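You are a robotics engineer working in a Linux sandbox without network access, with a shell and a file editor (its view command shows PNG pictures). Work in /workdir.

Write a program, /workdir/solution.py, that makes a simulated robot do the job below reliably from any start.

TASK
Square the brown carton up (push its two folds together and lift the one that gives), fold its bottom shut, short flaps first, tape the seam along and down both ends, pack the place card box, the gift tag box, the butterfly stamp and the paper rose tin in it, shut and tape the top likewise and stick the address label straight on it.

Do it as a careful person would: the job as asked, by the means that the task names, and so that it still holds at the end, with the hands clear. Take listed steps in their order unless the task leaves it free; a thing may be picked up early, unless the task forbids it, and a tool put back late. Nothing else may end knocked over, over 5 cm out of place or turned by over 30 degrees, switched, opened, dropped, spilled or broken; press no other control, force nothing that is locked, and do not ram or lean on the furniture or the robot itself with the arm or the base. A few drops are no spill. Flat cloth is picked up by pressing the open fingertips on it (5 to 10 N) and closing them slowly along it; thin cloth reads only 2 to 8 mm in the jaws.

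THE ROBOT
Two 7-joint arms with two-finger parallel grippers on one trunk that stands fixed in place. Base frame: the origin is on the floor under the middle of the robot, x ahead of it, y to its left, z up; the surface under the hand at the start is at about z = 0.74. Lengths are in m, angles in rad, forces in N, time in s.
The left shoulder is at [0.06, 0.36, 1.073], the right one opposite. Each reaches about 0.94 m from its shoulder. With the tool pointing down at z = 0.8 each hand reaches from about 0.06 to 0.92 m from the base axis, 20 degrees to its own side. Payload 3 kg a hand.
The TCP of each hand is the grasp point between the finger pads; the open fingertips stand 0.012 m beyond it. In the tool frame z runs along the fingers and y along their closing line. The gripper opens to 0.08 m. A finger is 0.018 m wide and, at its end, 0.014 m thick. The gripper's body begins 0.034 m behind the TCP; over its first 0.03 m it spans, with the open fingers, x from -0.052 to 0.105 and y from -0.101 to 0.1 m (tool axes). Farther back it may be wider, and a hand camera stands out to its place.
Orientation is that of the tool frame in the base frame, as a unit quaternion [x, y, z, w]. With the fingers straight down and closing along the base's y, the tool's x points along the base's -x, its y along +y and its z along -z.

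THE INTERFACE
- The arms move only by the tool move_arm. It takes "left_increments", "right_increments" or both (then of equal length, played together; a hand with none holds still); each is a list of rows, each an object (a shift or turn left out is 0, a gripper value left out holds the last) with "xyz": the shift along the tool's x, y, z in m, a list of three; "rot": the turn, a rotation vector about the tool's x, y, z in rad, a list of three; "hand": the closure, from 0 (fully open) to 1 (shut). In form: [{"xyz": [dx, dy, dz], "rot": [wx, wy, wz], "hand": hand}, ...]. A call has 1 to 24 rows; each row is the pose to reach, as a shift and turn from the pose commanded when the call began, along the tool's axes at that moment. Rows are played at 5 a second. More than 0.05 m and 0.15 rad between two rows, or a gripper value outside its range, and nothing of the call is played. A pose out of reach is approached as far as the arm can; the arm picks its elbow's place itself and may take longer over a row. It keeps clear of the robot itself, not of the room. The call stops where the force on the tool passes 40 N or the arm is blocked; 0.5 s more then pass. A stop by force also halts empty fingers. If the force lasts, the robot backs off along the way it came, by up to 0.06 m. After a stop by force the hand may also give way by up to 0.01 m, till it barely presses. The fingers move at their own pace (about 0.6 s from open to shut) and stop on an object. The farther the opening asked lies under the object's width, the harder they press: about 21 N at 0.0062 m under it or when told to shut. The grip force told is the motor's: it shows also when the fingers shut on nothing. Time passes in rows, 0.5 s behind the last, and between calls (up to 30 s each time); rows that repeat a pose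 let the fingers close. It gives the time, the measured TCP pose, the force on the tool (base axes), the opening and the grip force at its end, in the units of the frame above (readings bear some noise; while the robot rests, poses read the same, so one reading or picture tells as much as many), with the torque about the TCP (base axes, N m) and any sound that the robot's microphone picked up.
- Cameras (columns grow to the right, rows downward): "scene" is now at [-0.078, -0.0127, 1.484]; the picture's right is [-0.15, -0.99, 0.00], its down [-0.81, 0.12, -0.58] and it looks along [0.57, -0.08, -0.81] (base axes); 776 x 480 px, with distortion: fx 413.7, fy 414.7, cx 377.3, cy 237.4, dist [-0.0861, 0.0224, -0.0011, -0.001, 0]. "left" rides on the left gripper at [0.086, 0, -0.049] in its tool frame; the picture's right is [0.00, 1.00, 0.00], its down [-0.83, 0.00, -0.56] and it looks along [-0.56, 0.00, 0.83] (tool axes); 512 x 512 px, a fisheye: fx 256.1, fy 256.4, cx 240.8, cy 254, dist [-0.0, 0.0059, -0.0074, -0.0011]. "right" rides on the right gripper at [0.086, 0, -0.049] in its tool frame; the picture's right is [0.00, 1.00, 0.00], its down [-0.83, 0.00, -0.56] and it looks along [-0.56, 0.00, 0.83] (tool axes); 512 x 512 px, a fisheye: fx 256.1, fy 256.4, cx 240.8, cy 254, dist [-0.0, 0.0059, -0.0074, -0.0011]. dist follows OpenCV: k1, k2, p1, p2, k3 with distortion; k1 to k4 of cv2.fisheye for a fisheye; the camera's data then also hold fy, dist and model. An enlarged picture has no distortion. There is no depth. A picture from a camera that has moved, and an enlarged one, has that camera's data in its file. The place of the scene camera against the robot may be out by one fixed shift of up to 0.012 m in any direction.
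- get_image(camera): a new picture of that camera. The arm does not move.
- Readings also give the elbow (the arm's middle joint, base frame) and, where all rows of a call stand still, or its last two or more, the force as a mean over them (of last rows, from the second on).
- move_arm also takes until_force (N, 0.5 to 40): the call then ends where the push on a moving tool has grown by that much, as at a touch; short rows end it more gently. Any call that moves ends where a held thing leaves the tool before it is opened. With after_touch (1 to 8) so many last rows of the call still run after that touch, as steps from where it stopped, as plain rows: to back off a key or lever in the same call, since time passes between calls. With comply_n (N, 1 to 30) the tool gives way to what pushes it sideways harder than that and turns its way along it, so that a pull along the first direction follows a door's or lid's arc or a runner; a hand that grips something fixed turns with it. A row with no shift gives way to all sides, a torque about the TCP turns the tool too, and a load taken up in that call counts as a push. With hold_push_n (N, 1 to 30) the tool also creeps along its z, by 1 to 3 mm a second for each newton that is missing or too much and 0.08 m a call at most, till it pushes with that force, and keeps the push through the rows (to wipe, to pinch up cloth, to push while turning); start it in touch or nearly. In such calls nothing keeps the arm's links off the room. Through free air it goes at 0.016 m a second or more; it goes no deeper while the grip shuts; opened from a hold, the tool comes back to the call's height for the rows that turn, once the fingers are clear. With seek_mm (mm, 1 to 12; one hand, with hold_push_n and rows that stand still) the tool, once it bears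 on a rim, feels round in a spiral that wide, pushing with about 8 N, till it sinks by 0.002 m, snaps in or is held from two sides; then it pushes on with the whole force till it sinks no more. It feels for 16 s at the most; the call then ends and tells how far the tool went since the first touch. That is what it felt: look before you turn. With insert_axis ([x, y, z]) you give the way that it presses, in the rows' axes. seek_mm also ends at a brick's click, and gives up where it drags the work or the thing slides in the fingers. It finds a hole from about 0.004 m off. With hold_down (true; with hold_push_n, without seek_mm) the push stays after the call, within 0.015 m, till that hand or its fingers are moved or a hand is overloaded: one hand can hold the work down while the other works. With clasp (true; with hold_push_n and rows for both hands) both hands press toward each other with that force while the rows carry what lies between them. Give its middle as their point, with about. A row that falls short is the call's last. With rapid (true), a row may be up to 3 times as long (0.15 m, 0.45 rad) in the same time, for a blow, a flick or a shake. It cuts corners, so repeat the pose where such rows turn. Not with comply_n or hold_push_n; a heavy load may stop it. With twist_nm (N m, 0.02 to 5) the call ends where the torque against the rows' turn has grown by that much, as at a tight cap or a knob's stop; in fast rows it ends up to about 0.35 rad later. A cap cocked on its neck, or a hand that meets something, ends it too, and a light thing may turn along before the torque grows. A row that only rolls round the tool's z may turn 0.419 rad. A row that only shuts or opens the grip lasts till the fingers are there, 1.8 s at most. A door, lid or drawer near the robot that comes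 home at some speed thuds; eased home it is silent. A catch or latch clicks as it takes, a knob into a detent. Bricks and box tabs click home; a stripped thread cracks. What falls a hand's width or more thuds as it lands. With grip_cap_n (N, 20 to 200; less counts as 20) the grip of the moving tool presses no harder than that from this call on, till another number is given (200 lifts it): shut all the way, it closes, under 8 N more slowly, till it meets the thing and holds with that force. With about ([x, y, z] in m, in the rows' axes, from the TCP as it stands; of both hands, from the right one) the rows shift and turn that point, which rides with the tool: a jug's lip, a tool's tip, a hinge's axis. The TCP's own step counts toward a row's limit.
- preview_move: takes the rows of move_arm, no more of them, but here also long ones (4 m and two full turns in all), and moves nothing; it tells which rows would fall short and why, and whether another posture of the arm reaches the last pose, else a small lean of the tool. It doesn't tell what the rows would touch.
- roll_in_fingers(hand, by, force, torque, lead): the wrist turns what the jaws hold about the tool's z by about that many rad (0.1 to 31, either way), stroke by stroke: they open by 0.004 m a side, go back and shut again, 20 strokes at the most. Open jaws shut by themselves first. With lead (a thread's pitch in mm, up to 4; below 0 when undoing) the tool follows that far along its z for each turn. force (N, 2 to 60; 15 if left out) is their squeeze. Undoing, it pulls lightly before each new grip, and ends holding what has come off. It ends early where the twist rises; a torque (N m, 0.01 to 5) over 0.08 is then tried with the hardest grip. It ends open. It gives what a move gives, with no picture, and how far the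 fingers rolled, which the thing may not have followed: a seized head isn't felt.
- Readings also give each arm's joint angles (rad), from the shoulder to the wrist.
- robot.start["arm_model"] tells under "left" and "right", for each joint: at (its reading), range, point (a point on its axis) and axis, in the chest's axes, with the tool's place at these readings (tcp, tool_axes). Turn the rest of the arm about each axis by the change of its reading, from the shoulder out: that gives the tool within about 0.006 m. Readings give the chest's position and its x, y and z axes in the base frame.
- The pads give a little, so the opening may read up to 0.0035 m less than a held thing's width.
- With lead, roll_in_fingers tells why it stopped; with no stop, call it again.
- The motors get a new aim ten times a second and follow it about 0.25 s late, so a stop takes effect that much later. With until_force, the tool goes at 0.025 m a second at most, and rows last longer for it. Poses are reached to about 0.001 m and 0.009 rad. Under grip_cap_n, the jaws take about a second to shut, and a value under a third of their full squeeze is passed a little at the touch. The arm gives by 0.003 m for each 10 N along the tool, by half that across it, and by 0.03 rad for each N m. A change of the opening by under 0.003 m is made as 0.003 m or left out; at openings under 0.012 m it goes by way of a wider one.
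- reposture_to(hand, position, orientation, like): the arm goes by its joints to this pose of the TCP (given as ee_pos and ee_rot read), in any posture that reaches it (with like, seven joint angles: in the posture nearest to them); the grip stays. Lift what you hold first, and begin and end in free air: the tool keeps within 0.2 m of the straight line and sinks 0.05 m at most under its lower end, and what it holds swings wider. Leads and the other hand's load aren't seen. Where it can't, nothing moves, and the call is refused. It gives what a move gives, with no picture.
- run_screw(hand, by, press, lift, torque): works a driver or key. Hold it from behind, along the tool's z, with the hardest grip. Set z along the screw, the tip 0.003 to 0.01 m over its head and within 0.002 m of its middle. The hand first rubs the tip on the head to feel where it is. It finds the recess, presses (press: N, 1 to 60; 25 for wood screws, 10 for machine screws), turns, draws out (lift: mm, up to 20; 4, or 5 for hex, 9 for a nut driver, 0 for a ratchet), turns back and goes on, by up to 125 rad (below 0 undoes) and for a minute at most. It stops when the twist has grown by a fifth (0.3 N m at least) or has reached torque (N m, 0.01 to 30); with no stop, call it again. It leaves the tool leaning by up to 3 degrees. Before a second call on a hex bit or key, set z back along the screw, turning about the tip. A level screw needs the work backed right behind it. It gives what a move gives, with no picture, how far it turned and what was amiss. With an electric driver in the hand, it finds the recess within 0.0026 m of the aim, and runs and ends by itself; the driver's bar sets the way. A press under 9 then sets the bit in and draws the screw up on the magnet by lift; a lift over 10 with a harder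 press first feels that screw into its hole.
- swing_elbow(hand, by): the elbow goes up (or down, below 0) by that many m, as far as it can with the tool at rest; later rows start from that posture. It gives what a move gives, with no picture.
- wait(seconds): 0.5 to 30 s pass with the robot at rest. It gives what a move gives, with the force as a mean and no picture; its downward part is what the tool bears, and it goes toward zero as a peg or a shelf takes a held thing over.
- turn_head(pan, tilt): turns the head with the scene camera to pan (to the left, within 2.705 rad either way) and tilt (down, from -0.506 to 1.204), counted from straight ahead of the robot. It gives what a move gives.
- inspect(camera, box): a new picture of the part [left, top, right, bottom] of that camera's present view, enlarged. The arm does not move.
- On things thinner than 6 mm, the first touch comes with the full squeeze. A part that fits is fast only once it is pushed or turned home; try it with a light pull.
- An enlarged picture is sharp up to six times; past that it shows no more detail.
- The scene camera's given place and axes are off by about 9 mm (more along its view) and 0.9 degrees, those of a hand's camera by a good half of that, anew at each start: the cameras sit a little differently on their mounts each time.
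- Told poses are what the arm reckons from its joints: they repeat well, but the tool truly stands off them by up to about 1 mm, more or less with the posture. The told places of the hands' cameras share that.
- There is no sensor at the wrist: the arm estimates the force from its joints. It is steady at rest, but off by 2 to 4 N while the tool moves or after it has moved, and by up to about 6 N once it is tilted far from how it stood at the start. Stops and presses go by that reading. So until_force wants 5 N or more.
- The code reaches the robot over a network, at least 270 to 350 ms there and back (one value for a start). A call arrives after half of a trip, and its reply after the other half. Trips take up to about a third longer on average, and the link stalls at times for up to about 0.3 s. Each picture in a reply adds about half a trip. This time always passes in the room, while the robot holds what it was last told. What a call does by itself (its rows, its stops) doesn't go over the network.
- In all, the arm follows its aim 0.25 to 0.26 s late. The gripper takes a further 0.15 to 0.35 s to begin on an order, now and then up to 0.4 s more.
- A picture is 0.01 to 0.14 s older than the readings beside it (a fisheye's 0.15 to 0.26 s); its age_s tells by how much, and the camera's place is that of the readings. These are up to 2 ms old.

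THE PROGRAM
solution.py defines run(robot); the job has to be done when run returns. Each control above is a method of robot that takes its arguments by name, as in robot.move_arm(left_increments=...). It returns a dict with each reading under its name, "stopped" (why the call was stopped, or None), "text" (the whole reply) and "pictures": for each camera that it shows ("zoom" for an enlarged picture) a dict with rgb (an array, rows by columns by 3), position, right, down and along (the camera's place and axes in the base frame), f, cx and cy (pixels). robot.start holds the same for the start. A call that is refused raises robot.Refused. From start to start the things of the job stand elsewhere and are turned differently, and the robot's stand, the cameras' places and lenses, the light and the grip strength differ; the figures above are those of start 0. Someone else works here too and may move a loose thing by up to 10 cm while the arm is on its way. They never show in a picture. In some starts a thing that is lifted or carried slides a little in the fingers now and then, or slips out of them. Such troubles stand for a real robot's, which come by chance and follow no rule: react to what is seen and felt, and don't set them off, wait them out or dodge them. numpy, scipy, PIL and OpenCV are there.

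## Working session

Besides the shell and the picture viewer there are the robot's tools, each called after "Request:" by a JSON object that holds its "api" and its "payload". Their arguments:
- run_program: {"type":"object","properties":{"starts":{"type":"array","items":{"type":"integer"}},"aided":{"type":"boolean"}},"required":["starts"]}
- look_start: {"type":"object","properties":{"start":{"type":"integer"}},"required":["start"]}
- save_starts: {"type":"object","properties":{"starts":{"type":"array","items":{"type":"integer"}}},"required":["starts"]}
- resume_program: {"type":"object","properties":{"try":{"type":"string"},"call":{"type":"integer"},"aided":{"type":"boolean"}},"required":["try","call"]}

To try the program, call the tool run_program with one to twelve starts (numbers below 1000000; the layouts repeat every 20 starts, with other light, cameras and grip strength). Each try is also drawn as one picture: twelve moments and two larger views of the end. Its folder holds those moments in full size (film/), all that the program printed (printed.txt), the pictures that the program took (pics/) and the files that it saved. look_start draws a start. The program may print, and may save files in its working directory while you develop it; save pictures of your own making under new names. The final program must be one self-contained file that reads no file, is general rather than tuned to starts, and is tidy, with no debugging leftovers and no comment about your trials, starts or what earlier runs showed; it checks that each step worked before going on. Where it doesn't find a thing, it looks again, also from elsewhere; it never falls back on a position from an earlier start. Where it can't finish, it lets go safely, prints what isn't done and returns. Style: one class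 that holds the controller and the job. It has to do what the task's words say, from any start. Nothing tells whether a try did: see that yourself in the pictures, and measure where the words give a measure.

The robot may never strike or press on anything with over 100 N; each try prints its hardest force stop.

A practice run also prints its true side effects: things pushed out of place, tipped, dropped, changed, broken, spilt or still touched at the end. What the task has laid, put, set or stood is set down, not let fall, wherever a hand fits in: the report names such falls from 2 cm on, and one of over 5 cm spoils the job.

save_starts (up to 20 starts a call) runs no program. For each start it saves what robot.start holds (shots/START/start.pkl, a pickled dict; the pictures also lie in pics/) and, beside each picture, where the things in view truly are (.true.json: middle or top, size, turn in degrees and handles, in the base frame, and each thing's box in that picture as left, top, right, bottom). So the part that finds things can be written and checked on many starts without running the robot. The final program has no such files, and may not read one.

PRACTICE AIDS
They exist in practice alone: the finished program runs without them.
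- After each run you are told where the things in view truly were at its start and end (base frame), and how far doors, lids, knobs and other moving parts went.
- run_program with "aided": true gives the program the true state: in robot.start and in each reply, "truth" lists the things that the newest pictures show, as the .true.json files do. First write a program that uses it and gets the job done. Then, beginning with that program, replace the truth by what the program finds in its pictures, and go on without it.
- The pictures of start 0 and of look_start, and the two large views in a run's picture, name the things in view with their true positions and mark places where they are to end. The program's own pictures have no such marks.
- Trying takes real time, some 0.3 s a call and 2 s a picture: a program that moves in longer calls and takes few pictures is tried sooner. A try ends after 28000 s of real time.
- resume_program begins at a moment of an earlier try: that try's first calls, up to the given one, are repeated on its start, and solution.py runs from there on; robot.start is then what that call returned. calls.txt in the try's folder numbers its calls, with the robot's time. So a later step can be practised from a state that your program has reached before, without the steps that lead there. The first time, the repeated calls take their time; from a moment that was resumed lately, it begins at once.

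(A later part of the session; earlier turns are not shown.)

Request:
{"api": "run_program", "payload": {"starts": [270,271,272,273,274,275,276,277,278,279], "aided": false}}

```text
start 270: the program ran to its end; ended at 1232 s after 535 calls; force stops 0; side effects: none; picture: runs/126_start270/film.png
truly, at the start (base frame, m): brown carton middle [0.439, 0.207, 0.742], turned -79.0 degrees; place card box middle [0.638, 0.53, 0.762], turned -140.0 degrees; brown carton inside top [0.395, 0.198, 0.818], turned -79.0 degrees; gift tag box middle [0.568, 0.467, 0.76], turned -140.0 degrees; butterfly stamp middle [0.553, 0.631, 0.759], turned -135.0 degrees; paper rose tin middle [0.481, 0.571, 0.762], turned -140.0 degrees; address label middle [0.406, -0.306, 0.815], turned -82.0 degrees; brown carton back top flap middle [0.555, 0.078, 0.751], turned to -0.0 degrees (shut 90.0, open 0.0); brown carton back wall middle [0.468, 0.06, 0.751], turned to 178.0 degrees (shut 90.0, open 0.0); carton leaflet middle [0.705, 0.156, 0.873], turned -89.0 degrees; red parcel tape gun middle [0.414, -0.124, 0.769], turned -12.0 degrees; brown carton back bottom flap middle [0.381, 0.043, 0.751], turned to 0.0 degrees (shut 90.0, open 0.0); brown carton left wall middle [0.432, 0.242, 0.748], turned to 2.0 degrees (shut 90.0, open 0.0); brown carton left bottom flap middle [0.348, 0.225, 0.748], turned to 0.0 degrees (shut 90.0, open 0.0); brown carton front top flap middle [0.526, 0.225, 0.742], turned to 0.0 degrees (shut 90.0, open 0.0); brown carton left top flap middle [0.515, 0.258, 0.748], turned to 0.0 degrees (shut 90.0, open 0.0)
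truly, at the end (base frame, m): brown carton middle [0.501, 0.209, 0.792], turned -108.0 degrees; address label middle [0.46, 0.209, 0.845], turned 163.0 degrees; brown carton left top flap middle [0.451, 0.3, 0.839], turned to 89.9 degrees (shut 90.0, open 0.0); brown carton left wall middle [0.462, 0.336, 0.792], turned to 87.5 degrees (shut 90.0, open 0.0); brown carton front top flap middle [0.465, 0.221, 0.843], turned to 90.2 degrees (shut 90.0, open 0.0); brown carton back top flap middle [0.389, 0.239, 0.843], turned to 90.1 degrees (shut 90.0, open 0.0); label feeder middle [0.432, -0.302, 0.777], turned -82.0 degrees; carton leaflet middle [0.705, 0.156, 0.873], turned -89.0 degrees; order board middle [0.562, 0.547, 0.743], turned -140.0 degrees; tea towel middle [0.695, -0.585, 0.756], its own corners [[0.67, -0.513, 0.741], [0.567, -0.609, 0.741], [0.812, -0.639, 0.744], [0.743, -0.47, 0.742]], 28% lying open; brown carton right top flap middle [0.402, 0.161, 0.839], turned to 89.9 degrees (shut 90.0, open 0.0); brown carton back wall middle [0.353, 0.251, 0.792], turned to 92.5 degrees (shut 90.0, open 0.0); red parcel tape gun middle [0.416, -0.12, 0.769], turned -10.0 degrees
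truly, parts that move: brown carton back top flap turns from 90 (shut) to 0 (open) degrees: -0 at the start, -88.5 to 90.3 on the way, 90.1 at the end; brown carton back wall turns from 90 (shut) to 0 (open) degrees: 178 at the start, 45.4 to 178 on the way, 92.5 at the end; brown carton back bottom flap turns from 90 (shut) to 0 (open) degrees: 0 at the start, 0 to 90.3 on the way, 90 at the end; brown carton left wall turns from 90 (shut) to 0 (open) degrees: 2 at the start, 2 to 134.6 on the way, 87.5 at the end; brown carton left bottom flap turns from 90 (shut) to 0 (open) degrees: 0 at the start, 0 to 166.5 on the way, 89.7 at the end; brown carton front top flap turns from 90 (shut) to 0 (open) degrees: 0 at the start, -86.1 to 90.3 on the way, 90.2 at the end; brown carton left top flap turns from 90 (shut) to 0 (open) degrees: 0 at the start, 0 to 166.2 on the way, 89.9 at the end; brown carton right bottom flap turns from 90 (shut) to 0 (open) degrees: -0 at the start, -0 to 167.2 on the way, 89.7 at the end
The job is done.

start 271: the program ran to its end; ended at 1176 s after 536 calls; force stops 0; side effects: none; picture: runs/126_start271/film.png
truly, at the start (base frame, m): brown carton middle [0.634, 0.079, 0.742], turned -90.0 degrees; place card box middle [0.631, 0.295, 0.762], turned 123.0 degrees; brown carton inside top [0.589, 0.079, 0.818], turned -90.0 degrees; gift tag box middle [0.578, 0.372, 0.76], turned 123.0 degrees; butterfly stamp middle [0.742, 0.366, 0.759], turned 128.0 degrees; paper rose tin middle [0.691, 0.445, 0.762], turned 123.0 degrees; address label middle [0.632, -0.492, 0.815], turned -112.0 degrees; brown carton back bottom flap middle [0.544, -0.07, 0.751], turned to 0.0 degrees (shut 90.0, open 0.0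); brown carton back wall middle [0.632, -0.071, 0.751], turned to 178.0 degrees (shut 90.0, open 0.0); red parcel tape gun middle [0.626, -0.315, 0.769], turned -7.0 degrees; brown carton back top flap middle [0.721, -0.072, 0.751], turned to 0.0 degrees (shut 90.0, open 0.0); order board middle [0.658, 0.368, 0.743], turned 123.0 degrees; brown carton front bottom flap middle [0.545, 0.079, 0.742], turned to 0.0 degrees (shut 90.0, open 0.0); brown carton left bottom flap middle [0.549, 0.115, 0.748], turned to 0.0 degrees (shut 90.0, open 0.0); brown carton left wall middle [0.634, 0.114, 0.748], turned to 2.0 degrees (shut 90.0, open 0.0); brown carton front top flap middle [0.722, 0.078, 0.742], turned to 0.0 degrees (shut 90.0, open 0.0)
truly, at the end (base frame, m): brown carton middle [0.652, 0.041, 0.792], turned -108.0 degrees; paper rose tin middle [0.563, 0.063, 0.82], turned -62.0 degrees; address label middle [0.613, 0.052, 0.845], turned -18.0 degrees; label feeder middle [0.656, -0.501, 0.777], turned -112.0 degrees; red parcel tape gun middle [0.631, -0.316, 0.769], turned -5.0 degrees; order board middle [0.658, 0.368, 0.743], turned 123.0 degrees; brown carton left top flap middle [0.602, 0.132, 0.839], turned to 90.0 degrees (shut 90.0, open 0.0); brown carton left wall middle [0.612, 0.168, 0.792], turned to 87.5 degrees (shut 90.0, open 0.0); brown carton back top flap middle [0.541, 0.071, 0.843], turned to 90.1 degrees (shut 90.0, open 0.0); brown carton front top flap middle [0.616, 0.053, 0.843], turned to 90.3 degrees (shut 90.0, open 0.0); brown carton back wall middle [0.504, 0.082, 0.793], turned to 92.5 degrees (shut 90.0, open 0.0)
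truly, parts that move: brown carton back bottom flap turns from 90 (shut) to 0 (open) degrees: 0 at the start, 0 to 90.3 on the way, 89.9 at the end; brown carton back wall turns from 90 (shut) to 0 (open) degrees: 178 at the start, 45.6 to 178 on the way, 92.5 at the end; brown carton back top flap turns from 90 (shut) to 0 (open) degrees: 0 at the start, -85.5 to 90.3 on the way, 90.1 at the end; brown carton front bottom flap turns from 90 (shut) to 0 (open) degrees: 0 at the start, 0 to 90.3 on the way, 89.9 at the end; brown carton left bottom flap turns from 90 (shut) to 0 (open) degrees: 0 at the start, 0 to 170.4 on the way, 89.7 at the end; brown carton left wall turns from 90 (shut) to 0 (open) degrees: 2 at the start, 2 to 134.4 on the way, 87.5 at the end; brown carton front top flap turns from 90 (shut) to 0 (open) degrees: 0 at the start, -86.7 to 90.3 on the way, 90.3 at the end; brown carton right bottom flap turns from 90 (shut) to 0 (open) degrees: -0 at the start, -0 to 166.9 on the way, 89.7 at the end
The job is done.

start 272: the program ran to its end; ended at 1204 s after 551 calls; force stops 0; side effects: none; picture: runs/126_start272/film.png
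truly, at the start (base frame, m): brown carton middle [0.487, 0.25, 0.742], turned -83.0 degrees; place card box middle [0.551, 0.504, 0.762], turned 99.0 degrees; brown carton inside top [0.443, 0.245, 0.818], turned -83.0 degrees; gift tag box middle [0.534, 0.597, 0.76], turned 99.0 degrees; butterfly stamp middle [0.681, 0.524, 0.759], turned 104.0 degrees; paper rose tin middle [0.667, 0.617, 0.762], turned 99.0 degrees; address label middle [0.476, -0.317, 0.815], turned -105.0 degrees; brown carton back wall middle [0.505, 0.101, 0.751], turned to 178.0 degrees (shut 90.0, open 0.0); brown carton back bottom flap middle [0.416, 0.091, 0.751], turned to 0.0 degrees (shut 90.0, open 0.0); brown carton back top flap middle [0.593, 0.111, 0.751], turned to 0.0 degrees (shut 90.0, open 0.0); red parcel tape gun middle [0.477, -0.132, 0.769], turned 10.0 degrees; brown carton front bottom flap middle [0.399, 0.24, 0.742], turned to 0.0 degrees (shut 90.0, open 0.0); carton leaflet middle [0.776, 0.078, 0.873], turned -95.0 degrees; brown carton left wall middle [0.483, 0.285, 0.748], turned to 2.0 degrees (shut 90.0, open 0.0); brown carton front top flap middle [0.576, 0.26, 0.742], turned to 0.0 degrees (shut 90.0, open 0.0); brown carton left bottom flap middle [0.399, 0.275, 0.748], turned to 0.0 degrees (shut 90.0, open 0.0)
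truly, at the end (base frame, m): brown carton middle [0.601, 0.166, 0.792], turned -108.0 degrees; address label middle [0.558, 0.17, 0.845], turned 163.0 degrees; brown carton left top flap middle [0.552, 0.256, 0.839], turned to 90.0 degrees (shut 90.0, open 0.0); brown carton left wall middle [0.562, 0.293, 0.792], turned to 87.6 degrees (shut 90.0, open 0.0); label feeder middle [0.5, -0.324, 0.777], turned -106.0 degrees; brown carton front top flap middle [0.565, 0.177, 0.843], turned to 90.3 degrees (shut 90.0, open 0.0); brown carton back top flap middle [0.49, 0.196, 0.843], turned to 90.1 degrees (shut 90.0, open 0.0); order board middle [0.605, 0.56, 0.743], turned 99.0 degrees; brown carton back wall middle [0.454, 0.208, 0.793], turned to 92.4 degrees (shut 90.0, open 0.0); brown carton right top flap middle [0.503, 0.117, 0.839], turned to 90.0 degrees (shut 90.0, open 0.0); tea towel middle [0.745, -0.586, 0.756], its own corners [[0.72, -0.513, 0.741], [0.617, -0.609, 0.741], [0.862, -0.639, 0.744], [0.793, -0.471, 0.742]], 28% lying open; brown carton right wall middle [0.492, 0.08, 0.792], turned to 87.6 degrees (shut 90.0, open 0.0); red parcel tape gun middle [0.462, -0.114, 0.769], turned 14.0 degrees; carton leaflet middle [0.776, 0.078, 0.873], turned -95.0 degrees
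truly, parts that move: brown carton back wall turns from 90 (shut) to 0 (open) degrees: 178 at the start, 45.8 to 178 on the way, 92.4 at the end; brown carton back bottom flap turns from 90 (shut) to 0 (open) degrees: 0 at the start, 0 to 90.3 on the way, 89.9 at the end; brown carton back top flap turns from 90 (shut) to 0 (open) degrees: 0 at the start, -87.5 to 90.3 on the way, 90.1 at the end; brown carton front bottom flap turns from 90 (shut) to 0 (open) degrees: 0 at the start, 0 to 90.3 on the way, 90 at the end; brown carton left wall turns from 90 (shut) to 0 (open) degrees: 2 at the start, 2 to 134.2 on the way, 87.6 at the end; brown carton front top flap turns from 90 (shut) to 0 (open) degrees: 0 at the start, -86.8 to 90.3 on the way, 90.3 at the end; brown carton left bottom flap turns from 90 (shut) to 0 (open) degrees: 0 at the start, 0 to 167.4 on the way, 89.7 at the end; brown carton left top flap turns from 90 (shut) to 0 (open) degrees: 0 at the start, 0 to 167.1 on the way, 90 at the end
The job is done.

start 273: the program ran to its end; ended at 1448 s after 655 calls; force stops 0; side effects: none; picture: runs/126_start273/film.png
truly, at the start (base frame, m): brown carton middle [0.416, 0.106, 0.742], turned -80.0 degrees; place card box middle [0.405, 0.375, 0.762], turned 122.0 degrees; brown carton inside top [0.372, 0.098, 0.818], turned -80.0 degrees; gift tag box middle [0.353, 0.454, 0.76], turned 122.0 degrees; butterfly stamp middle [0.518, 0.445, 0.759], turned 127.0 degrees; paper rose tin middle [0.468, 0.525, 0.762], turned 122.0 degrees; address label middle [0.459, -0.399, 0.815], turned -115.0 degrees; order board middle [0.433, 0.448, 0.743], turned 122.0 degrees; brown carton back wall middle [0.443, -0.042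, 0.751], turned to 178.0 degrees (shut 90.0, open 0.0); brown carton back bottom flap middle [0.356, -0.058, 0.751], turned to 0.0 degrees (shut 90.0, open 0.0); brown carton left wall middle [0.41, 0.14, 0.748], turned to 2.0 degrees (shut 90.0, open 0.0); brown carton front bottom flap middle [0.329, 0.09, 0.742], turned to 0.0 degrees (shut 90.0, open 0.0); brown carton left bottom flap middle [0.326, 0.125, 0.748], turned to 0.0 degrees (shut 90.0, open 0.0); brown carton back top flap middle [0.531, -0.026, 0.751], turned to 0.0 degrees (shut 90.0, open 0.0); brown carton front top flap middle [0.504, 0.122, 0.742], turned to 0.0 degrees (shut 90.0, open 0.0); brown carton left top flap middle [0.493, 0.156, 0.748], turned to 0.0 degrees (shut 90.0, open 0.0)
truly, at the end (base frame, m): brown carton middle [0.561, 0.098, 0.792], turned -107.0 degrees; address label middle [0.518, 0.101, 0.845], turned 163.0 degrees; label feeder middle [0.482, -0.41, 0.777], turned -115.0 degrees; brown carton left top flap middle [0.509, 0.187, 0.839], turned to 90.0 degrees (shut 90.0, open 0.0); brown carton left wall middle [0.518, 0.224, 0.792], turned to 87.7 degrees (shut 90.0, open 0.0); order board middle [0.433, 0.448, 0.743], turned 122.0 degrees; red parcel tape gun middle [0.444, -0.223, 0.769], turned -14.0 degrees; brown carton front top flap middle [0.524, 0.109, 0.843], turned to 90.3 degrees (shut 90.0, open 0.0); brown carton back top flap middle [0.449, 0.125, 0.843], turned to 90.1 degrees (shut 90.0, open 0.0); brown carton back wall middle [0.412, 0.136, 0.792], turned to 92.3 degrees (shut 90.0, open 0.0); tea towel middle [0.695, -0.686, 0.756], its own corners [[0.67, -0.613, 0.741], [0.567, -0.709, 0.741], [0.812, -0.739, 0.744], [0.743, -0.571, 0.742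]], 28% lying open; brown carton right top flap middle [0.464, 0.047, 0.839], turned to 90.8 degrees (shut 90.0, open 0.0)
truly, parts that move: brown carton back wall turns from 90 (shut) to 0 (open) degrees: 178 at the start, 45.2 to 178 on the way, 92.3 at the end; brown carton back bottom flap turns from 90 (shut) to 0 (open) degrees: 0 at the start, 0 to 90.3 on the way, 90 at the end; brown carton left wall turns from 90 (shut) to 0 (open) degrees: 2 at the start, 2 to 134.8 on the way, 87.7 at the end; brown carton front bottom flap turns from 90 (shut) to 0 (open) degrees: 0 at the start, 0 to 90.4 on the way, 90 at the end; brown carton left bottom flap turns from 90 (shut) to 0 (open) degrees: 0 at the start, 0 to 172 on the way, 89.7 at the end; brown carton back top flap turns from 90 (shut) to 0 (open) degrees: 0 at the start, -86.6 to 90.3 on the way, 90.1 at the end; brown carton front top flap turns from 90 (shut) to 0 (open) degrees: 0 at the start, -87.1 to 90.3 on the way, 90.3 at the end; brown carton left top flap turns from 90 (shut) to 0 (open) degrees: 0 at the start, 0 to 163.3 on the way, 90 at the end
Trouble: the place card box slipped out of the left hand.
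The job is done.

start 274: the program ran to its end; ended at 1268 s after 590 calls; force stops 0; side effects: none; picture: runs/126_start274/film.png
truly, at the start (base frame, m): brown carton middle [0.415, 0.064, 0.742], turned -66.0 degrees; place card box middle [0.416, 0.33, 0.762], turned 81.0 degrees; brown carton inside top [0.374, 0.046, 0.818], turned -66.0 degrees; gift tag box middle [0.427, 0.423, 0.76], turned 81.0 degrees; butterfly stamp middle [0.546, 0.309, 0.759], turned 86.0 degrees; paper rose tin middle [0.561, 0.402, 0.762], turned 81.0 degrees; address label middle [0.499, -0.448, 0.815], turned -82.0 degrees; brown carton back top flap middle [0.556, -0.038, 0.751], turned to 0.0 degrees (shut 90.0, open 0.0); brown carton back wall middle [0.475, -0.074, 0.751], turned to 178.0 degrees (shut 90.0, open 0.0); brown carton back bottom flap middle [0.393, -0.109, 0.751], turned to 0.0 degrees (shut 90.0, open 0.0); brown carton front top flap middle [0.496, 0.099, 0.742], turned to 0.0 degrees (shut 90.0, open 0.0); brown carton left top flap middle [0.479, 0.13, 0.748], turned to 0.0 degrees (shut 90.0, open 0.0); brown carton left wall middle [0.401, 0.096, 0.748], turned to 2.0 degrees (shut 90.0, open 0.0); carton leaflet middle [0.768, 0.046, 0.873], turned -98.0 degrees; brown carton front bottom flap middle [0.333, 0.028, 0.742], turned to 0.0 degrees (shut 90.0, open 0.0); brown carton left bottom flap middle [0.323, 0.062, 0.748], turned to 0.0 degrees (shut 90.0, open 0.0)
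truly, at the end (base frame, m): brown carton middle [0.585, 0.047, 0.792], turned -108.0 degrees; paper rose tin middle [0.495, 0.071, 0.819], turned -99.0 degrees; address label middle [0.544, 0.053, 0.845], turned -18.0 degrees; label feeder middle [0.524, -0.444, 0.777], turned -82.0 degrees; red parcel tape gun middle [0.486, -0.26, 0.769], turned 10.0 degrees; order board middle [0.484, 0.366, 0.743], turned 81.0 degrees; brown carton left top flap middle [0.534, 0.137, 0.839], turned to 90.3 degrees (shut 90.0, open 0.0); brown carton left wall middle [0.544, 0.174, 0.792], turned to 87.5 degrees (shut 90.0, open 0.0); brown carton front top flap middle [0.548, 0.058, 0.843], turned to 90.3 degrees (shut 90.0, open 0.0); brown carton back top flap middle [0.473, 0.076, 0.843], turned to 90.1 degrees (shut 90.0, open 0.0)
truly, parts that move: brown carton back top flap turns from 90 (shut) to 0 (open) degrees: 0 at the start, -86.9 to 90.3 on the way, 90.1 at the end; brown carton back wall turns from 90 (shut) to 0 (open) degrees: 178 at the start, 45.6 to 178 on the way, 92.5 at the end; brown carton back bottom flap turns from 90 (shut) to 0 (open) degrees: 0 at the start, 0 to 90.3 on the way, 90 at the end; brown carton front top flap turns from 90 (shut) to 0 (open) degrees: 0 at the start, -86.9 to 90.3 on the way, 90.3 at the end; brown carton left top flap turns from 90 (shut) to 0 (open) degrees: 0 at the start, 0 to 170 on the way, 90.3 at the end; brown carton left wall turns from 90 (shut) to 0 (open) degrees: 2 at the start, 2 to 134.4 on the way, 87.5 at the end; brown carton front bottom flap turns from 90 (shut) to 0 (open) degrees: 0 at the start, 0 to 90.3 on the way, 90 at the end; brown carton left bottom flap turns from 90 (shut) to 0 (open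) degrees: 0 at the start, 0 to 162.6 on the way, 89.7 at the end
Trouble: the gift tag box slipped out of the left hand.
Trouble: the paper rose tin slipped out of the left hand.
The job is done.

start 275: the program ran to its end; ended at 1190 s after 548 calls; force stops 0; side effects: none; picture: runs/126_start275/film.png
truly, at the start (base frame, m): brown carton middle [0.49, 0.012, 0.742], turned -77.0 degrees; place card box middle [0.546, 0.298, 0.762], turned 94.0 degrees; brown carton inside top [0.447, 0.001, 0.818], turned -77.0 degrees; gift tag box middle [0.537, 0.391, 0.76], turned 94.0 degrees; butterfly stamp middle [0.677, 0.306, 0.759], turned 99.0 degrees; paper rose tin middle [0.672, 0.4, 0.762], turned 94.0 degrees; address label middle [0.538, -0.516, 0.815], turned -81.0 degrees; order board middle [0.605, 0.348, 0.743], turned 94.0 degrees; brown carton back wall middle [0.525, -0.134, 0.751], turned to 178.0 degrees (shut 90.0, open 0.0); brown carton back top flap middle [0.611, -0.114, 0.751], turned to -0.0 degrees (shut 90.0, open 0.0); carton leaflet middle [0.76, -0.045, 0.873], turned -87.0 degrees; brown carton back bottom flap middle [0.438, -0.155, 0.751], turned to 0.0 degrees (shut 90.0, open 0.0); red parcel tape gun middle [0.56, -0.345, 0.769], turned -3.0 degrees; brown carton front top flap middle [0.577, 0.032, 0.742], turned to 0.0 degrees (shut 90.0, open 0.0); brown carton left wall middle [0.482, 0.046, 0.748], turned to 2.0 degrees (shut 90.0, open 0.0); brown carton left top flap middle [0.565, 0.065, 0.748], turned to 0.0 degrees (shut 90.0, open 0.0)
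truly, at the end (base frame, m): brown carton middle [0.565, 0.038, 0.792], turned -108.0 degrees; paper rose tin middle [0.477, 0.065, 0.82], turned -90.0 degrees; address label middle [0.53, 0.049, 0.845], turned -18.0 degrees; red parcel tape gun middle [0.558, -0.333, 0.769], turned -4.0 degrees; label feeder middle [0.563, -0.513, 0.777], turned -81.0 degrees; order board middle [0.605, 0.348, 0.743], turned 94.0 degrees; brown carton left top flap middle [0.516, 0.129, 0.839], turned to 90.0 degrees (shut 90.0, open 0.0); brown carton left wall middle [0.526, 0.165, 0.792], turned to 87.5 degrees (shut 90.0, open 0.0); brown carton front top flap middle [0.529, 0.05, 0.843], turned to 90.3 degrees (shut 90.0, open 0.0); brown carton back top flap middle [0.454, 0.068, 0.843], turned to 90.1 degrees (shut 90.0, open 0.0)
truly, parts that move: brown carton back wall turns from 90 (shut) to 0 (open) degrees: 178 at the start, 45.6 to 178 on the way, 92.5 at the end; brown carton back top flap turns from 90 (shut) to 0 (open) degrees: -0 at the start, -86.2 to 90.3 on the way, 90.1 at the end; brown carton back bottom flap turns from 90 (shut) to 0 (open) degrees: 0 at the start, 0 to 90.3 on the way, 89.9 at the end; brown carton front top flap turns from 90 (shut) to 0 (open) degrees: 0 at the start, -86.9 to 90.3 on the way, 90.3 at the end; brown carton left wall turns from 90 (shut) to 0 (open) degrees: 2 at the start, 2 to 134.4 on the way, 87.5 at the end; brown carton left top flap turns from 90 (shut) to 0 (open) degrees: 0 at the start, 0 to 166.1 on the way, 90 at the end; brown carton front bottom flap turns from 90 (shut) to 0 (open) degrees: 0 at the start, 0 to 90.3 on the way, 89.9 at the end; brown carton right wall turns from 90 (shut) to 0 (open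) degrees: 2 at the start, 2 to 89.7 on the way, 87.5 at the end
The job is done.

start 276: the program ran to its end; ended at 1249 s after 541 calls; force stops 0; side effects: none; picture: runs/126_start276/film.png
truly, at the start (base frame, m): brown carton middle [0.51, 0.17, 0.742], turned -90.0 degrees; place card box middle [0.686, 0.567, 0.762], turned -45.0 degrees; brown carton inside top [0.465, 0.17, 0.818], turned -90.0 degrees; gift tag box middle [0.755, 0.503, 0.76], turned -45.0 degrees; butterfly stamp middle [0.593, 0.473, 0.759], turned -40.0 degrees; paper rose tin middle [0.66, 0.407, 0.762], turned -45.0 degrees; address label middle [0.544, -0.335, 0.815], turned -90.0 degrees; brown carton back wall middle [0.51, 0.02, 0.751], turned to 178.0 degrees (shut 90.0, open 0.0); brown carton back bottom flap middle [0.421, 0.02, 0.751], turned to 0.0 degrees (shut 90.0, open 0.0); brown carton back top flap middle [0.599, 0.02, 0.751], turned to 0.0 degrees (shut 90.0, open 0.0); brown carton front bottom flap middle [0.421, 0.17, 0.742], turned to 0.0 degrees (shut 90.0, open 0.0); red parcel tape gun middle [0.53, -0.19, 0.769], turned 0.0 degrees; brown carton left wall middle [0.51, 0.205, 0.748], turned to 2.0 degrees (shut 90.0, open 0.0); brown carton left bottom flap middle [0.425, 0.205, 0.748], turned to 0.0 degrees (shut 90.0, open 0.0); brown carton front top flap middle [0.599, 0.17, 0.742], turned to 0.0 degrees (shut 90.0, open 0.0); brown carton left top flap middle [0.595, 0.205, 0.748], turned to 0.0 degrees (shut 90.0, open 0.0)
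truly, at the end (base frame, m): brown carton middle [0.588, 0.204, 0.792], turned -107.0 degrees; paper rose tin middle [0.497, 0.227, 0.819], turned -152.0 degrees; address label middle [0.552, 0.219, 0.845], turned -17.0 degrees; brown carton left top flap middle [0.537, 0.294, 0.839], turned to 90.0 degrees (shut 90.0, open 0.0); brown carton left wall middle [0.547, 0.331, 0.792], turned to 87.5 degrees (shut 90.0, open 0.0); brown carton front top flap middle [0.552, 0.216, 0.843], turned to 90.3 degrees (shut 90.0, open 0.0); label feeder middle [0.569, -0.335, 0.777], turned -90.0 degrees; brown carton back top flap middle [0.476, 0.233, 0.843], turned to 90.1 degrees (shut 90.0, open 0.0); order board middle [0.676, 0.49, 0.743], turned -45.0 degrees; brown carton right top flap middle [0.49, 0.155, 0.839], turned to 90.0 degrees (shut 90.0, open 0.0); brown carton back wall middle [0.44, 0.244, 0.792], turned to 92.5 degrees (shut 90.0, open 0.0); red parcel tape gun middle [0.504, -0.199, 0.769], turned -3.0 degrees; brown carton front bottom flap middle [0.552, 0.216, 0.742], turned to 90.0 degrees (shut 90.0, open 0.0); brown carton back bottom flap middle [0.476, 0.233, 0.742], turned to 90.0 degrees (shut 90.0, open 0.0); brown carton right wall middle [0.48, 0.118, 0.792], turned to 87.5 degrees (shut 90.0, open 0.0); brown carton right bottom flap middle [0.49, 0.155, 0.745], turned to 89.7 degrees (shut 90.0, open 0.0)
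truly, parts that move: brown carton back wall turns from 90 (shut) to 0 (open) degrees: 178 at the start, 45.5 to 178 on the way, 92.5 at the end; brown carton back bottom flap turns from 90 (shut) to 0 (open) degrees: 0 at the start, 0 to 90.3 on the way, 90 at the end; brown carton back top flap turns from 90 (shut) to 0 (open) degrees: 0 at the start, -86.9 to 90.3 on the way, 90.1 at the end; brown carton front bottom flap turns from 90 (shut) to 0 (open) degrees: 0 at the start, 0 to 90.3 on the way, 90 at the end; brown carton left wall turns from 90 (shut) to 0 (open) degrees: 2 at the start, 2 to 134.5 on the way, 87.5 at the end; brown carton left bottom flap turns from 90 (shut) to 0 (open) degrees: 0 at the start, 0 to 171.5 on the way, 89.7 at the end; brown carton front top flap turns from 90 (shut) to 0 (open) degrees: 0 at the start, -86 to 90.3 on the way, 90.3 at the end; brown carton left top flap turns from 90 (shut) to 0 (open) degrees: 0 at the start, 0 to 167 on the way, 90 at the end
The job is done.

start 277: the program ran to its end; ended at 1177 s after 525 calls; force stops 0; side effects: none; picture: runs/126_start277/film.png
truly, at the start (base frame, m): brown carton middle [0.529, 0.083, 0.742], turned -105.0 degrees; place card box middle [0.623, 0.389, 0.762], turned -81.0 degrees; brown carton inside top [0.486, 0.094, 0.818], turned -105.0 degrees; gift tag box middle [0.641, 0.297, 0.76], turned -81.0 degrees; butterfly stamp middle [0.493, 0.368, 0.759], turned -76.0 degrees; paper rose tin middle [0.508, 0.275, 0.762], turned -81.0 degrees; address label middle [0.572, -0.517, 0.815], turned -75.0 degrees; brown carton back top flap middle [0.576, -0.085, 0.751], turned to 0.0 degrees (shut 90.0, open 0.0); red parcel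 tape gun middle [0.526, -0.307, 0.769], turned 2.0 degrees; brown carton back wall middle [0.49, -0.062, 0.751], turned to 178.0 degrees (shut 90.0, open 0.0); carton leaflet middle [0.818, -0.02, 0.873], turned -91.0 degrees; brown carton back bottom flap middle [0.404, -0.039, 0.751], turned to 0.0 degrees (shut 90.0, open 0.0); order board middle [0.57, 0.333, 0.743], turned -81.0 degrees; brown carton front top flap middle [0.614, 0.06, 0.742], turned to 0.0 degrees (shut 90.0, open 0.0); brown carton left top flap middle [0.62, 0.095, 0.748], turned to 0.0 degrees (shut 90.0, open 0.0); brown carton left bottom flap middle [0.456, 0.139, 0.748], turned to 0.0 degrees (shut 90.0, open 0.0)
truly, at the end (base frame, m): brown carton middle [0.58, 0.04, 0.792], turned -109.0 degrees; paper rose tin middle [0.49, 0.067, 0.819], turned 170.0 degrees; address label middle [0.541, 0.055, 0.845], turned -18.0 degrees; label feeder middle [0.597, -0.511, 0.777], turned -75.0 degrees; red parcel tape gun middle [0.528, -0.316, 0.769], turned 3.0 degrees; order board middle [0.57, 0.333, 0.743], turned -81.0 degrees; brown carton left top flap middle [0.532, 0.131, 0.839], turned to 90.0 degrees (shut 90.0, open 0.0); brown carton left wall middle [0.543, 0.167, 0.792], turned to 87.5 degrees (shut 90.0, open 0.0); brown carton front top flap middle [0.544, 0.052, 0.843], turned to 90.3 degrees (shut 90.0, open 0.0); brown carton back top flap middle [0.469, 0.071, 0.843], turned to 90.1 degrees (shut 90.0, open 0.0)
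truly, parts that move: brown carton back top flap turns from 90 (shut) to 0 (open) degrees: 0 at the start, -86.4 to 90.3 on the way, 90.1 at the end; brown carton back wall turns from 90 (shut) to 0 (open) degrees: 178 at the start, 45.1 to 178 on the way, 92.5 at the end; brown carton back bottom flap turns from 90 (shut) to 0 (open) degrees: 0 at the start, -1.4 to 90.3 on the way, 90 at the end; brown carton front top flap turns from 90 (shut) to 0 (open) degrees: 0 at the start, -86.7 to 90.3 on the way, 90.3 at the end; brown carton left top flap turns from 90 (shut) to 0 (open) degrees: 0 at the start, 0 to 166.8 on the way, 90 at the end; brown carton left bottom flap turns from 90 (shut) to 0 (open) degrees: 0 at the start, 0 to 168.3 on the way, 89.7 at the end; brown carton left wall turns from 90 (shut) to 0 (open) degrees: 2 at the start, 2 to 134.9 on the way, 87.5 at the end; brown carton front bottom flap turns from 90 (shut) to 0 (open) degrees: 0 at the start, -1.5 to 90.3 on the way, 90 at the end
The job is done.

start 278: the program ran to its end; ended at 1310 s after 599 calls; force stops 0; side effects: none; picture: runs/126_start278/film.png
truly, at the start (base frame, m): brown carton middle [0.452, 0.01, 0.742], turned -79.0 degrees; place card box middle [0.463, 0.24, 0.762], turned 148.0 degrees; brown carton inside top [0.408, 0.001, 0.818], turned -79.0 degrees; gift tag box middle [0.381, 0.287, 0.76], turned 148.0 degrees; butterfly stamp middle [0.533, 0.352, 0.759], turned 153.0 degrees; paper rose tin middle [0.453, 0.402, 0.762], turned 148.0 degrees; address label middle [0.501, -0.527, 0.815], turned -70.0 degrees; brown carton back top flap middle [0.567, -0.12, 0.751], turned to 0.0 degrees (shut 90.0, open 0.0); brown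 carton back wall middle [0.48, -0.137, 0.751], turned to 178.0 degrees (shut 90.0, open 0.0); red parcel tape gun middle [0.487, -0.323, 0.769], turned 6.0 degrees; order board middle [0.456, 0.318, 0.743], turned 148.0 degrees; brown carton back bottom flap middle [0.393, -0.154, 0.751], turned to 0.0 degrees (shut 90.0, open 0.0); carton leaflet middle [0.767, 0.033, 0.873], turned -94.0 degrees; brown carton front top flap middle [0.539, 0.027, 0.742], turned to 0.0 degrees (shut 90.0, open 0.0); brown carton left top flap middle [0.528, 0.06, 0.748], turned to 0.0 degrees (shut 90.0, open 0.0); brown carton left wall middle [0.445, 0.044, 0.748], turned to 2.0 degrees (shut 90.0, open 0.0)
truly, at the end (base frame, m): brown carton middle [0.491, -0.009, 0.792], turned -108.0 degrees; paper rose tin middle [0.404, 0.018, 0.819], turned -34.0 degrees; address label middle [0.452, -0.002, 0.845], turned -18.0 degrees; label feeder middle [0.526, -0.518, 0.777], turned -70.0 degrees; red parcel tape gun middle [0.489, -0.321, 0.769], turned 10.0 degrees; order board middle [0.456, 0.318, 0.743], turned 148.0 degrees; brown carton left wall middle [0.451, 0.118, 0.792], turned to 87.5 degrees (shut 90.0, open 0.0); brown carton left top flap middle [0.441, 0.081, 0.839], turned to 90.9 degrees (shut 90.0, open 0.0)
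truly, parts that move: brown carton back top flap turns from 90 (shut) to 0 (open) degrees: 0 at the start, -87.2 to 90.3 on the way, 90.1 at the end; brown carton back wall turns from 90 (shut) to 0 (open) degrees: 178 at the start, 45.5 to 178 on the way, 92.5 at the end; brown carton back bottom flap turns from 90 (shut) to 0 (open) degrees: 0 at the start, -1.5 to 90.3 on the way, 90 at the end; brown carton front top flap turns from 90 (shut) to 0 (open) degrees: 0 at the start, -88.2 to 90.3 on the way, 90.3 at the end; brown carton left top flap turns from 90 (shut) to 0 (open) degrees: 0 at the start, 0 to 171.8 on the way, 90.9 at the end; brown carton left wall turns from 90 (shut) to 0 (open) degrees: 2 at the start, 2 to 134.5 on the way, 87.5 at the end; brown carton right top flap turns from 90 (shut) to 0 (open) degrees: -0 at the start, -0 to 163.8 on the way, 90 at the end; brown carton right bottom flap turns from 90 (shut) to 0 (open) degrees: -0 at the start, -0 to 169.8 on the way, 89.7 at the end
The job is done.

start 279: the program ran to its end; ended at 1265 s after 581 calls; force stops 0; side effects: none; picture: runs/126_start279/film.png
truly, at the start (base frame, m): brown carton middle [0.356, 0.149, 0.742], turned -85.0 degrees; place card box middle [0.442, 0.388, 0.762], turned 100.0 degrees; brown carton inside top [0.312, 0.146, 0.818], turned -85.0 degrees; gift tag box middle [0.423, 0.48, 0.76], turned 100.0 degrees; butterfly stamp middle [0.572, 0.41, 0.759], turned 105.0 degrees; paper rose tin middle [0.556, 0.502, 0.762], turned 100.0 degrees; address label middle [0.468, -0.418, 0.815], turned -94.0 degrees; brown carton back top flap middle [0.457, 0.008, 0.751], turned to 0.0 degrees (shut 90.0, open 0.0); brown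 carton back wall middle [0.369, 0.0, 0.751], turned to 178.0 degrees (shut 90.0, open 0.0); brown carton front top flap middle [0.445, 0.157, 0.742], turned to 0.0 degrees (shut 90.0, open 0.0); carton leaflet middle [0.722, 0.074, 0.873], turned -83.0 degrees; brown carton left top flap middle [0.438, 0.192, 0.748], turned to 0.0 degrees (shut 90.0, open 0.0); order board middle [0.495, 0.444, 0.743], turned 100.0 degrees; brown carton left wall middle [0.353, 0.184, 0.748], turned to 2.0 degrees (shut 90.0, open 0.0); brown carton back bottom flap middle [0.28, -0.008, 0.751], turned to 0.0 degrees (shut 90.0, open 0.0); brown carton front bottom flap middle [0.268, 0.142, 0.742], turned to 0.0 degrees (shut 90.0, open 0.0)
truly, at the end (base frame, m): brown carton middle [0.498, 0.125, 0.792], turned -107.0 degrees; paper rose tin middle [0.408, 0.149, 0.819], turned -83.0 degrees; address label middle [0.461, 0.133, 0.845], turned -17.0 degrees; label feeder middle [0.494, -0.42, 0.777], turned -94.0 degrees; brown carton left top flap middle [0.447, 0.216, 0.839], turned to 90.4 degrees (shut 90.0, open 0.0); brown carton left wall middle [0.457, 0.252, 0.792], turned to 87.7 degrees (shut 90.0, open 0.0); order board middle [0.495, 0.444, 0.743], turned 100.0 degrees; brown carton front top flap middle [0.461, 0.137, 0.843], turned to 90.3 degrees (shut 90.0, open 0.0); red parcel tape gun middle [0.404, -0.231, 0.769], turned 2.0 degrees; brown carton back top flap middle [0.386, 0.154, 0.843], turned to 90.1 degrees (shut 90.0, open 0.0); carton leaflet middle [0.722, 0.074, 0.873], turned -83.0 degrees; tea towel middle [0.695, -0.686, 0.756], its own corners [[0.67, -0.613, 0.741], [0.567, -0.709, 0.741], [0.812, -0.739, 0.744], [0.743, -0.571, 0.742]],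 28% lying open; brown carton back wall middle [0.35, 0.166, 0.792], turned to 92.3 degrees (shut 90.0, open 0.0)
truly, parts that move: brown carton back top flap turns from 90 (shut) to 0 (open) degrees: 0 at the start, -87.7 to 90.3 on the way, 90.1 at the end; brown carton back wall turns from 90 (shut) to 0 (open) degrees: 178 at the start, 46.4 to 178 on the way, 92.3 at the end; brown carton front top flap turns from 90 (shut) to 0 (open) degrees: 0 at the start, -86.3 to 90.3 on the way, 90.3 at the end; brown carton left top flap turns from 90 (shut) to 0 (open) degrees: 0 at the start, 0 to 170.6 on the way, 90.4 at the end; brown carton left wall turns from 90 (shut) to 0 (open) degrees: 2 at the start, 2 to 133.6 on the way, 87.7 at the end; brown carton back bottom flap turns from 90 (shut) to 0 (open) degrees: 0 at the start, 0 to 90.3 on the way, 90 at the end; brown carton front bottom flap turns from 90 (shut) to 0 (open) degrees: 0 at the start, 0 to 90.3 on the way, 90 at the end; brown carton right wall turns from 90 (shut) to 0 (open) degrees: 2 at the start, 2 to 133.6 on the way, 87.7 at the end
The job is done.
```

```bash
cd /workdir; cp solution.py dev/final_c.py; rm -rf dev/src_ctx21; cp -r src dev/src_ctx21; python3 tools/sheet.py 126; ls -la sheet*.png; for d in runs/126_*; do echo $d; cat $d/printed.txt; done
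```

```text
-rw-r--r-- 1 agent agent 1675766 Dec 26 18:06 sheet0.png
-rw-r--r-- 1 agent agent 1646465 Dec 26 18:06 sheet1.png
runs/126_start270
The job is done.
runs/126_start271
The job is done.
runs/126_start272
The job is done.
runs/126_start273
Trouble: the place card box slipped out of the left hand.
The job is done.
runs/126_start274
Trouble: the gift tag box slipped out of the left hand.
Trouble: the paper rose tin slipped out of the left hand.
The job is done.
runs/126_start275
The job is done.
runs/126_start276
The job is done.
runs/126_start277
The job is done.
runs/126_start278
The job is done.
runs/126_start279
The job is done.
```

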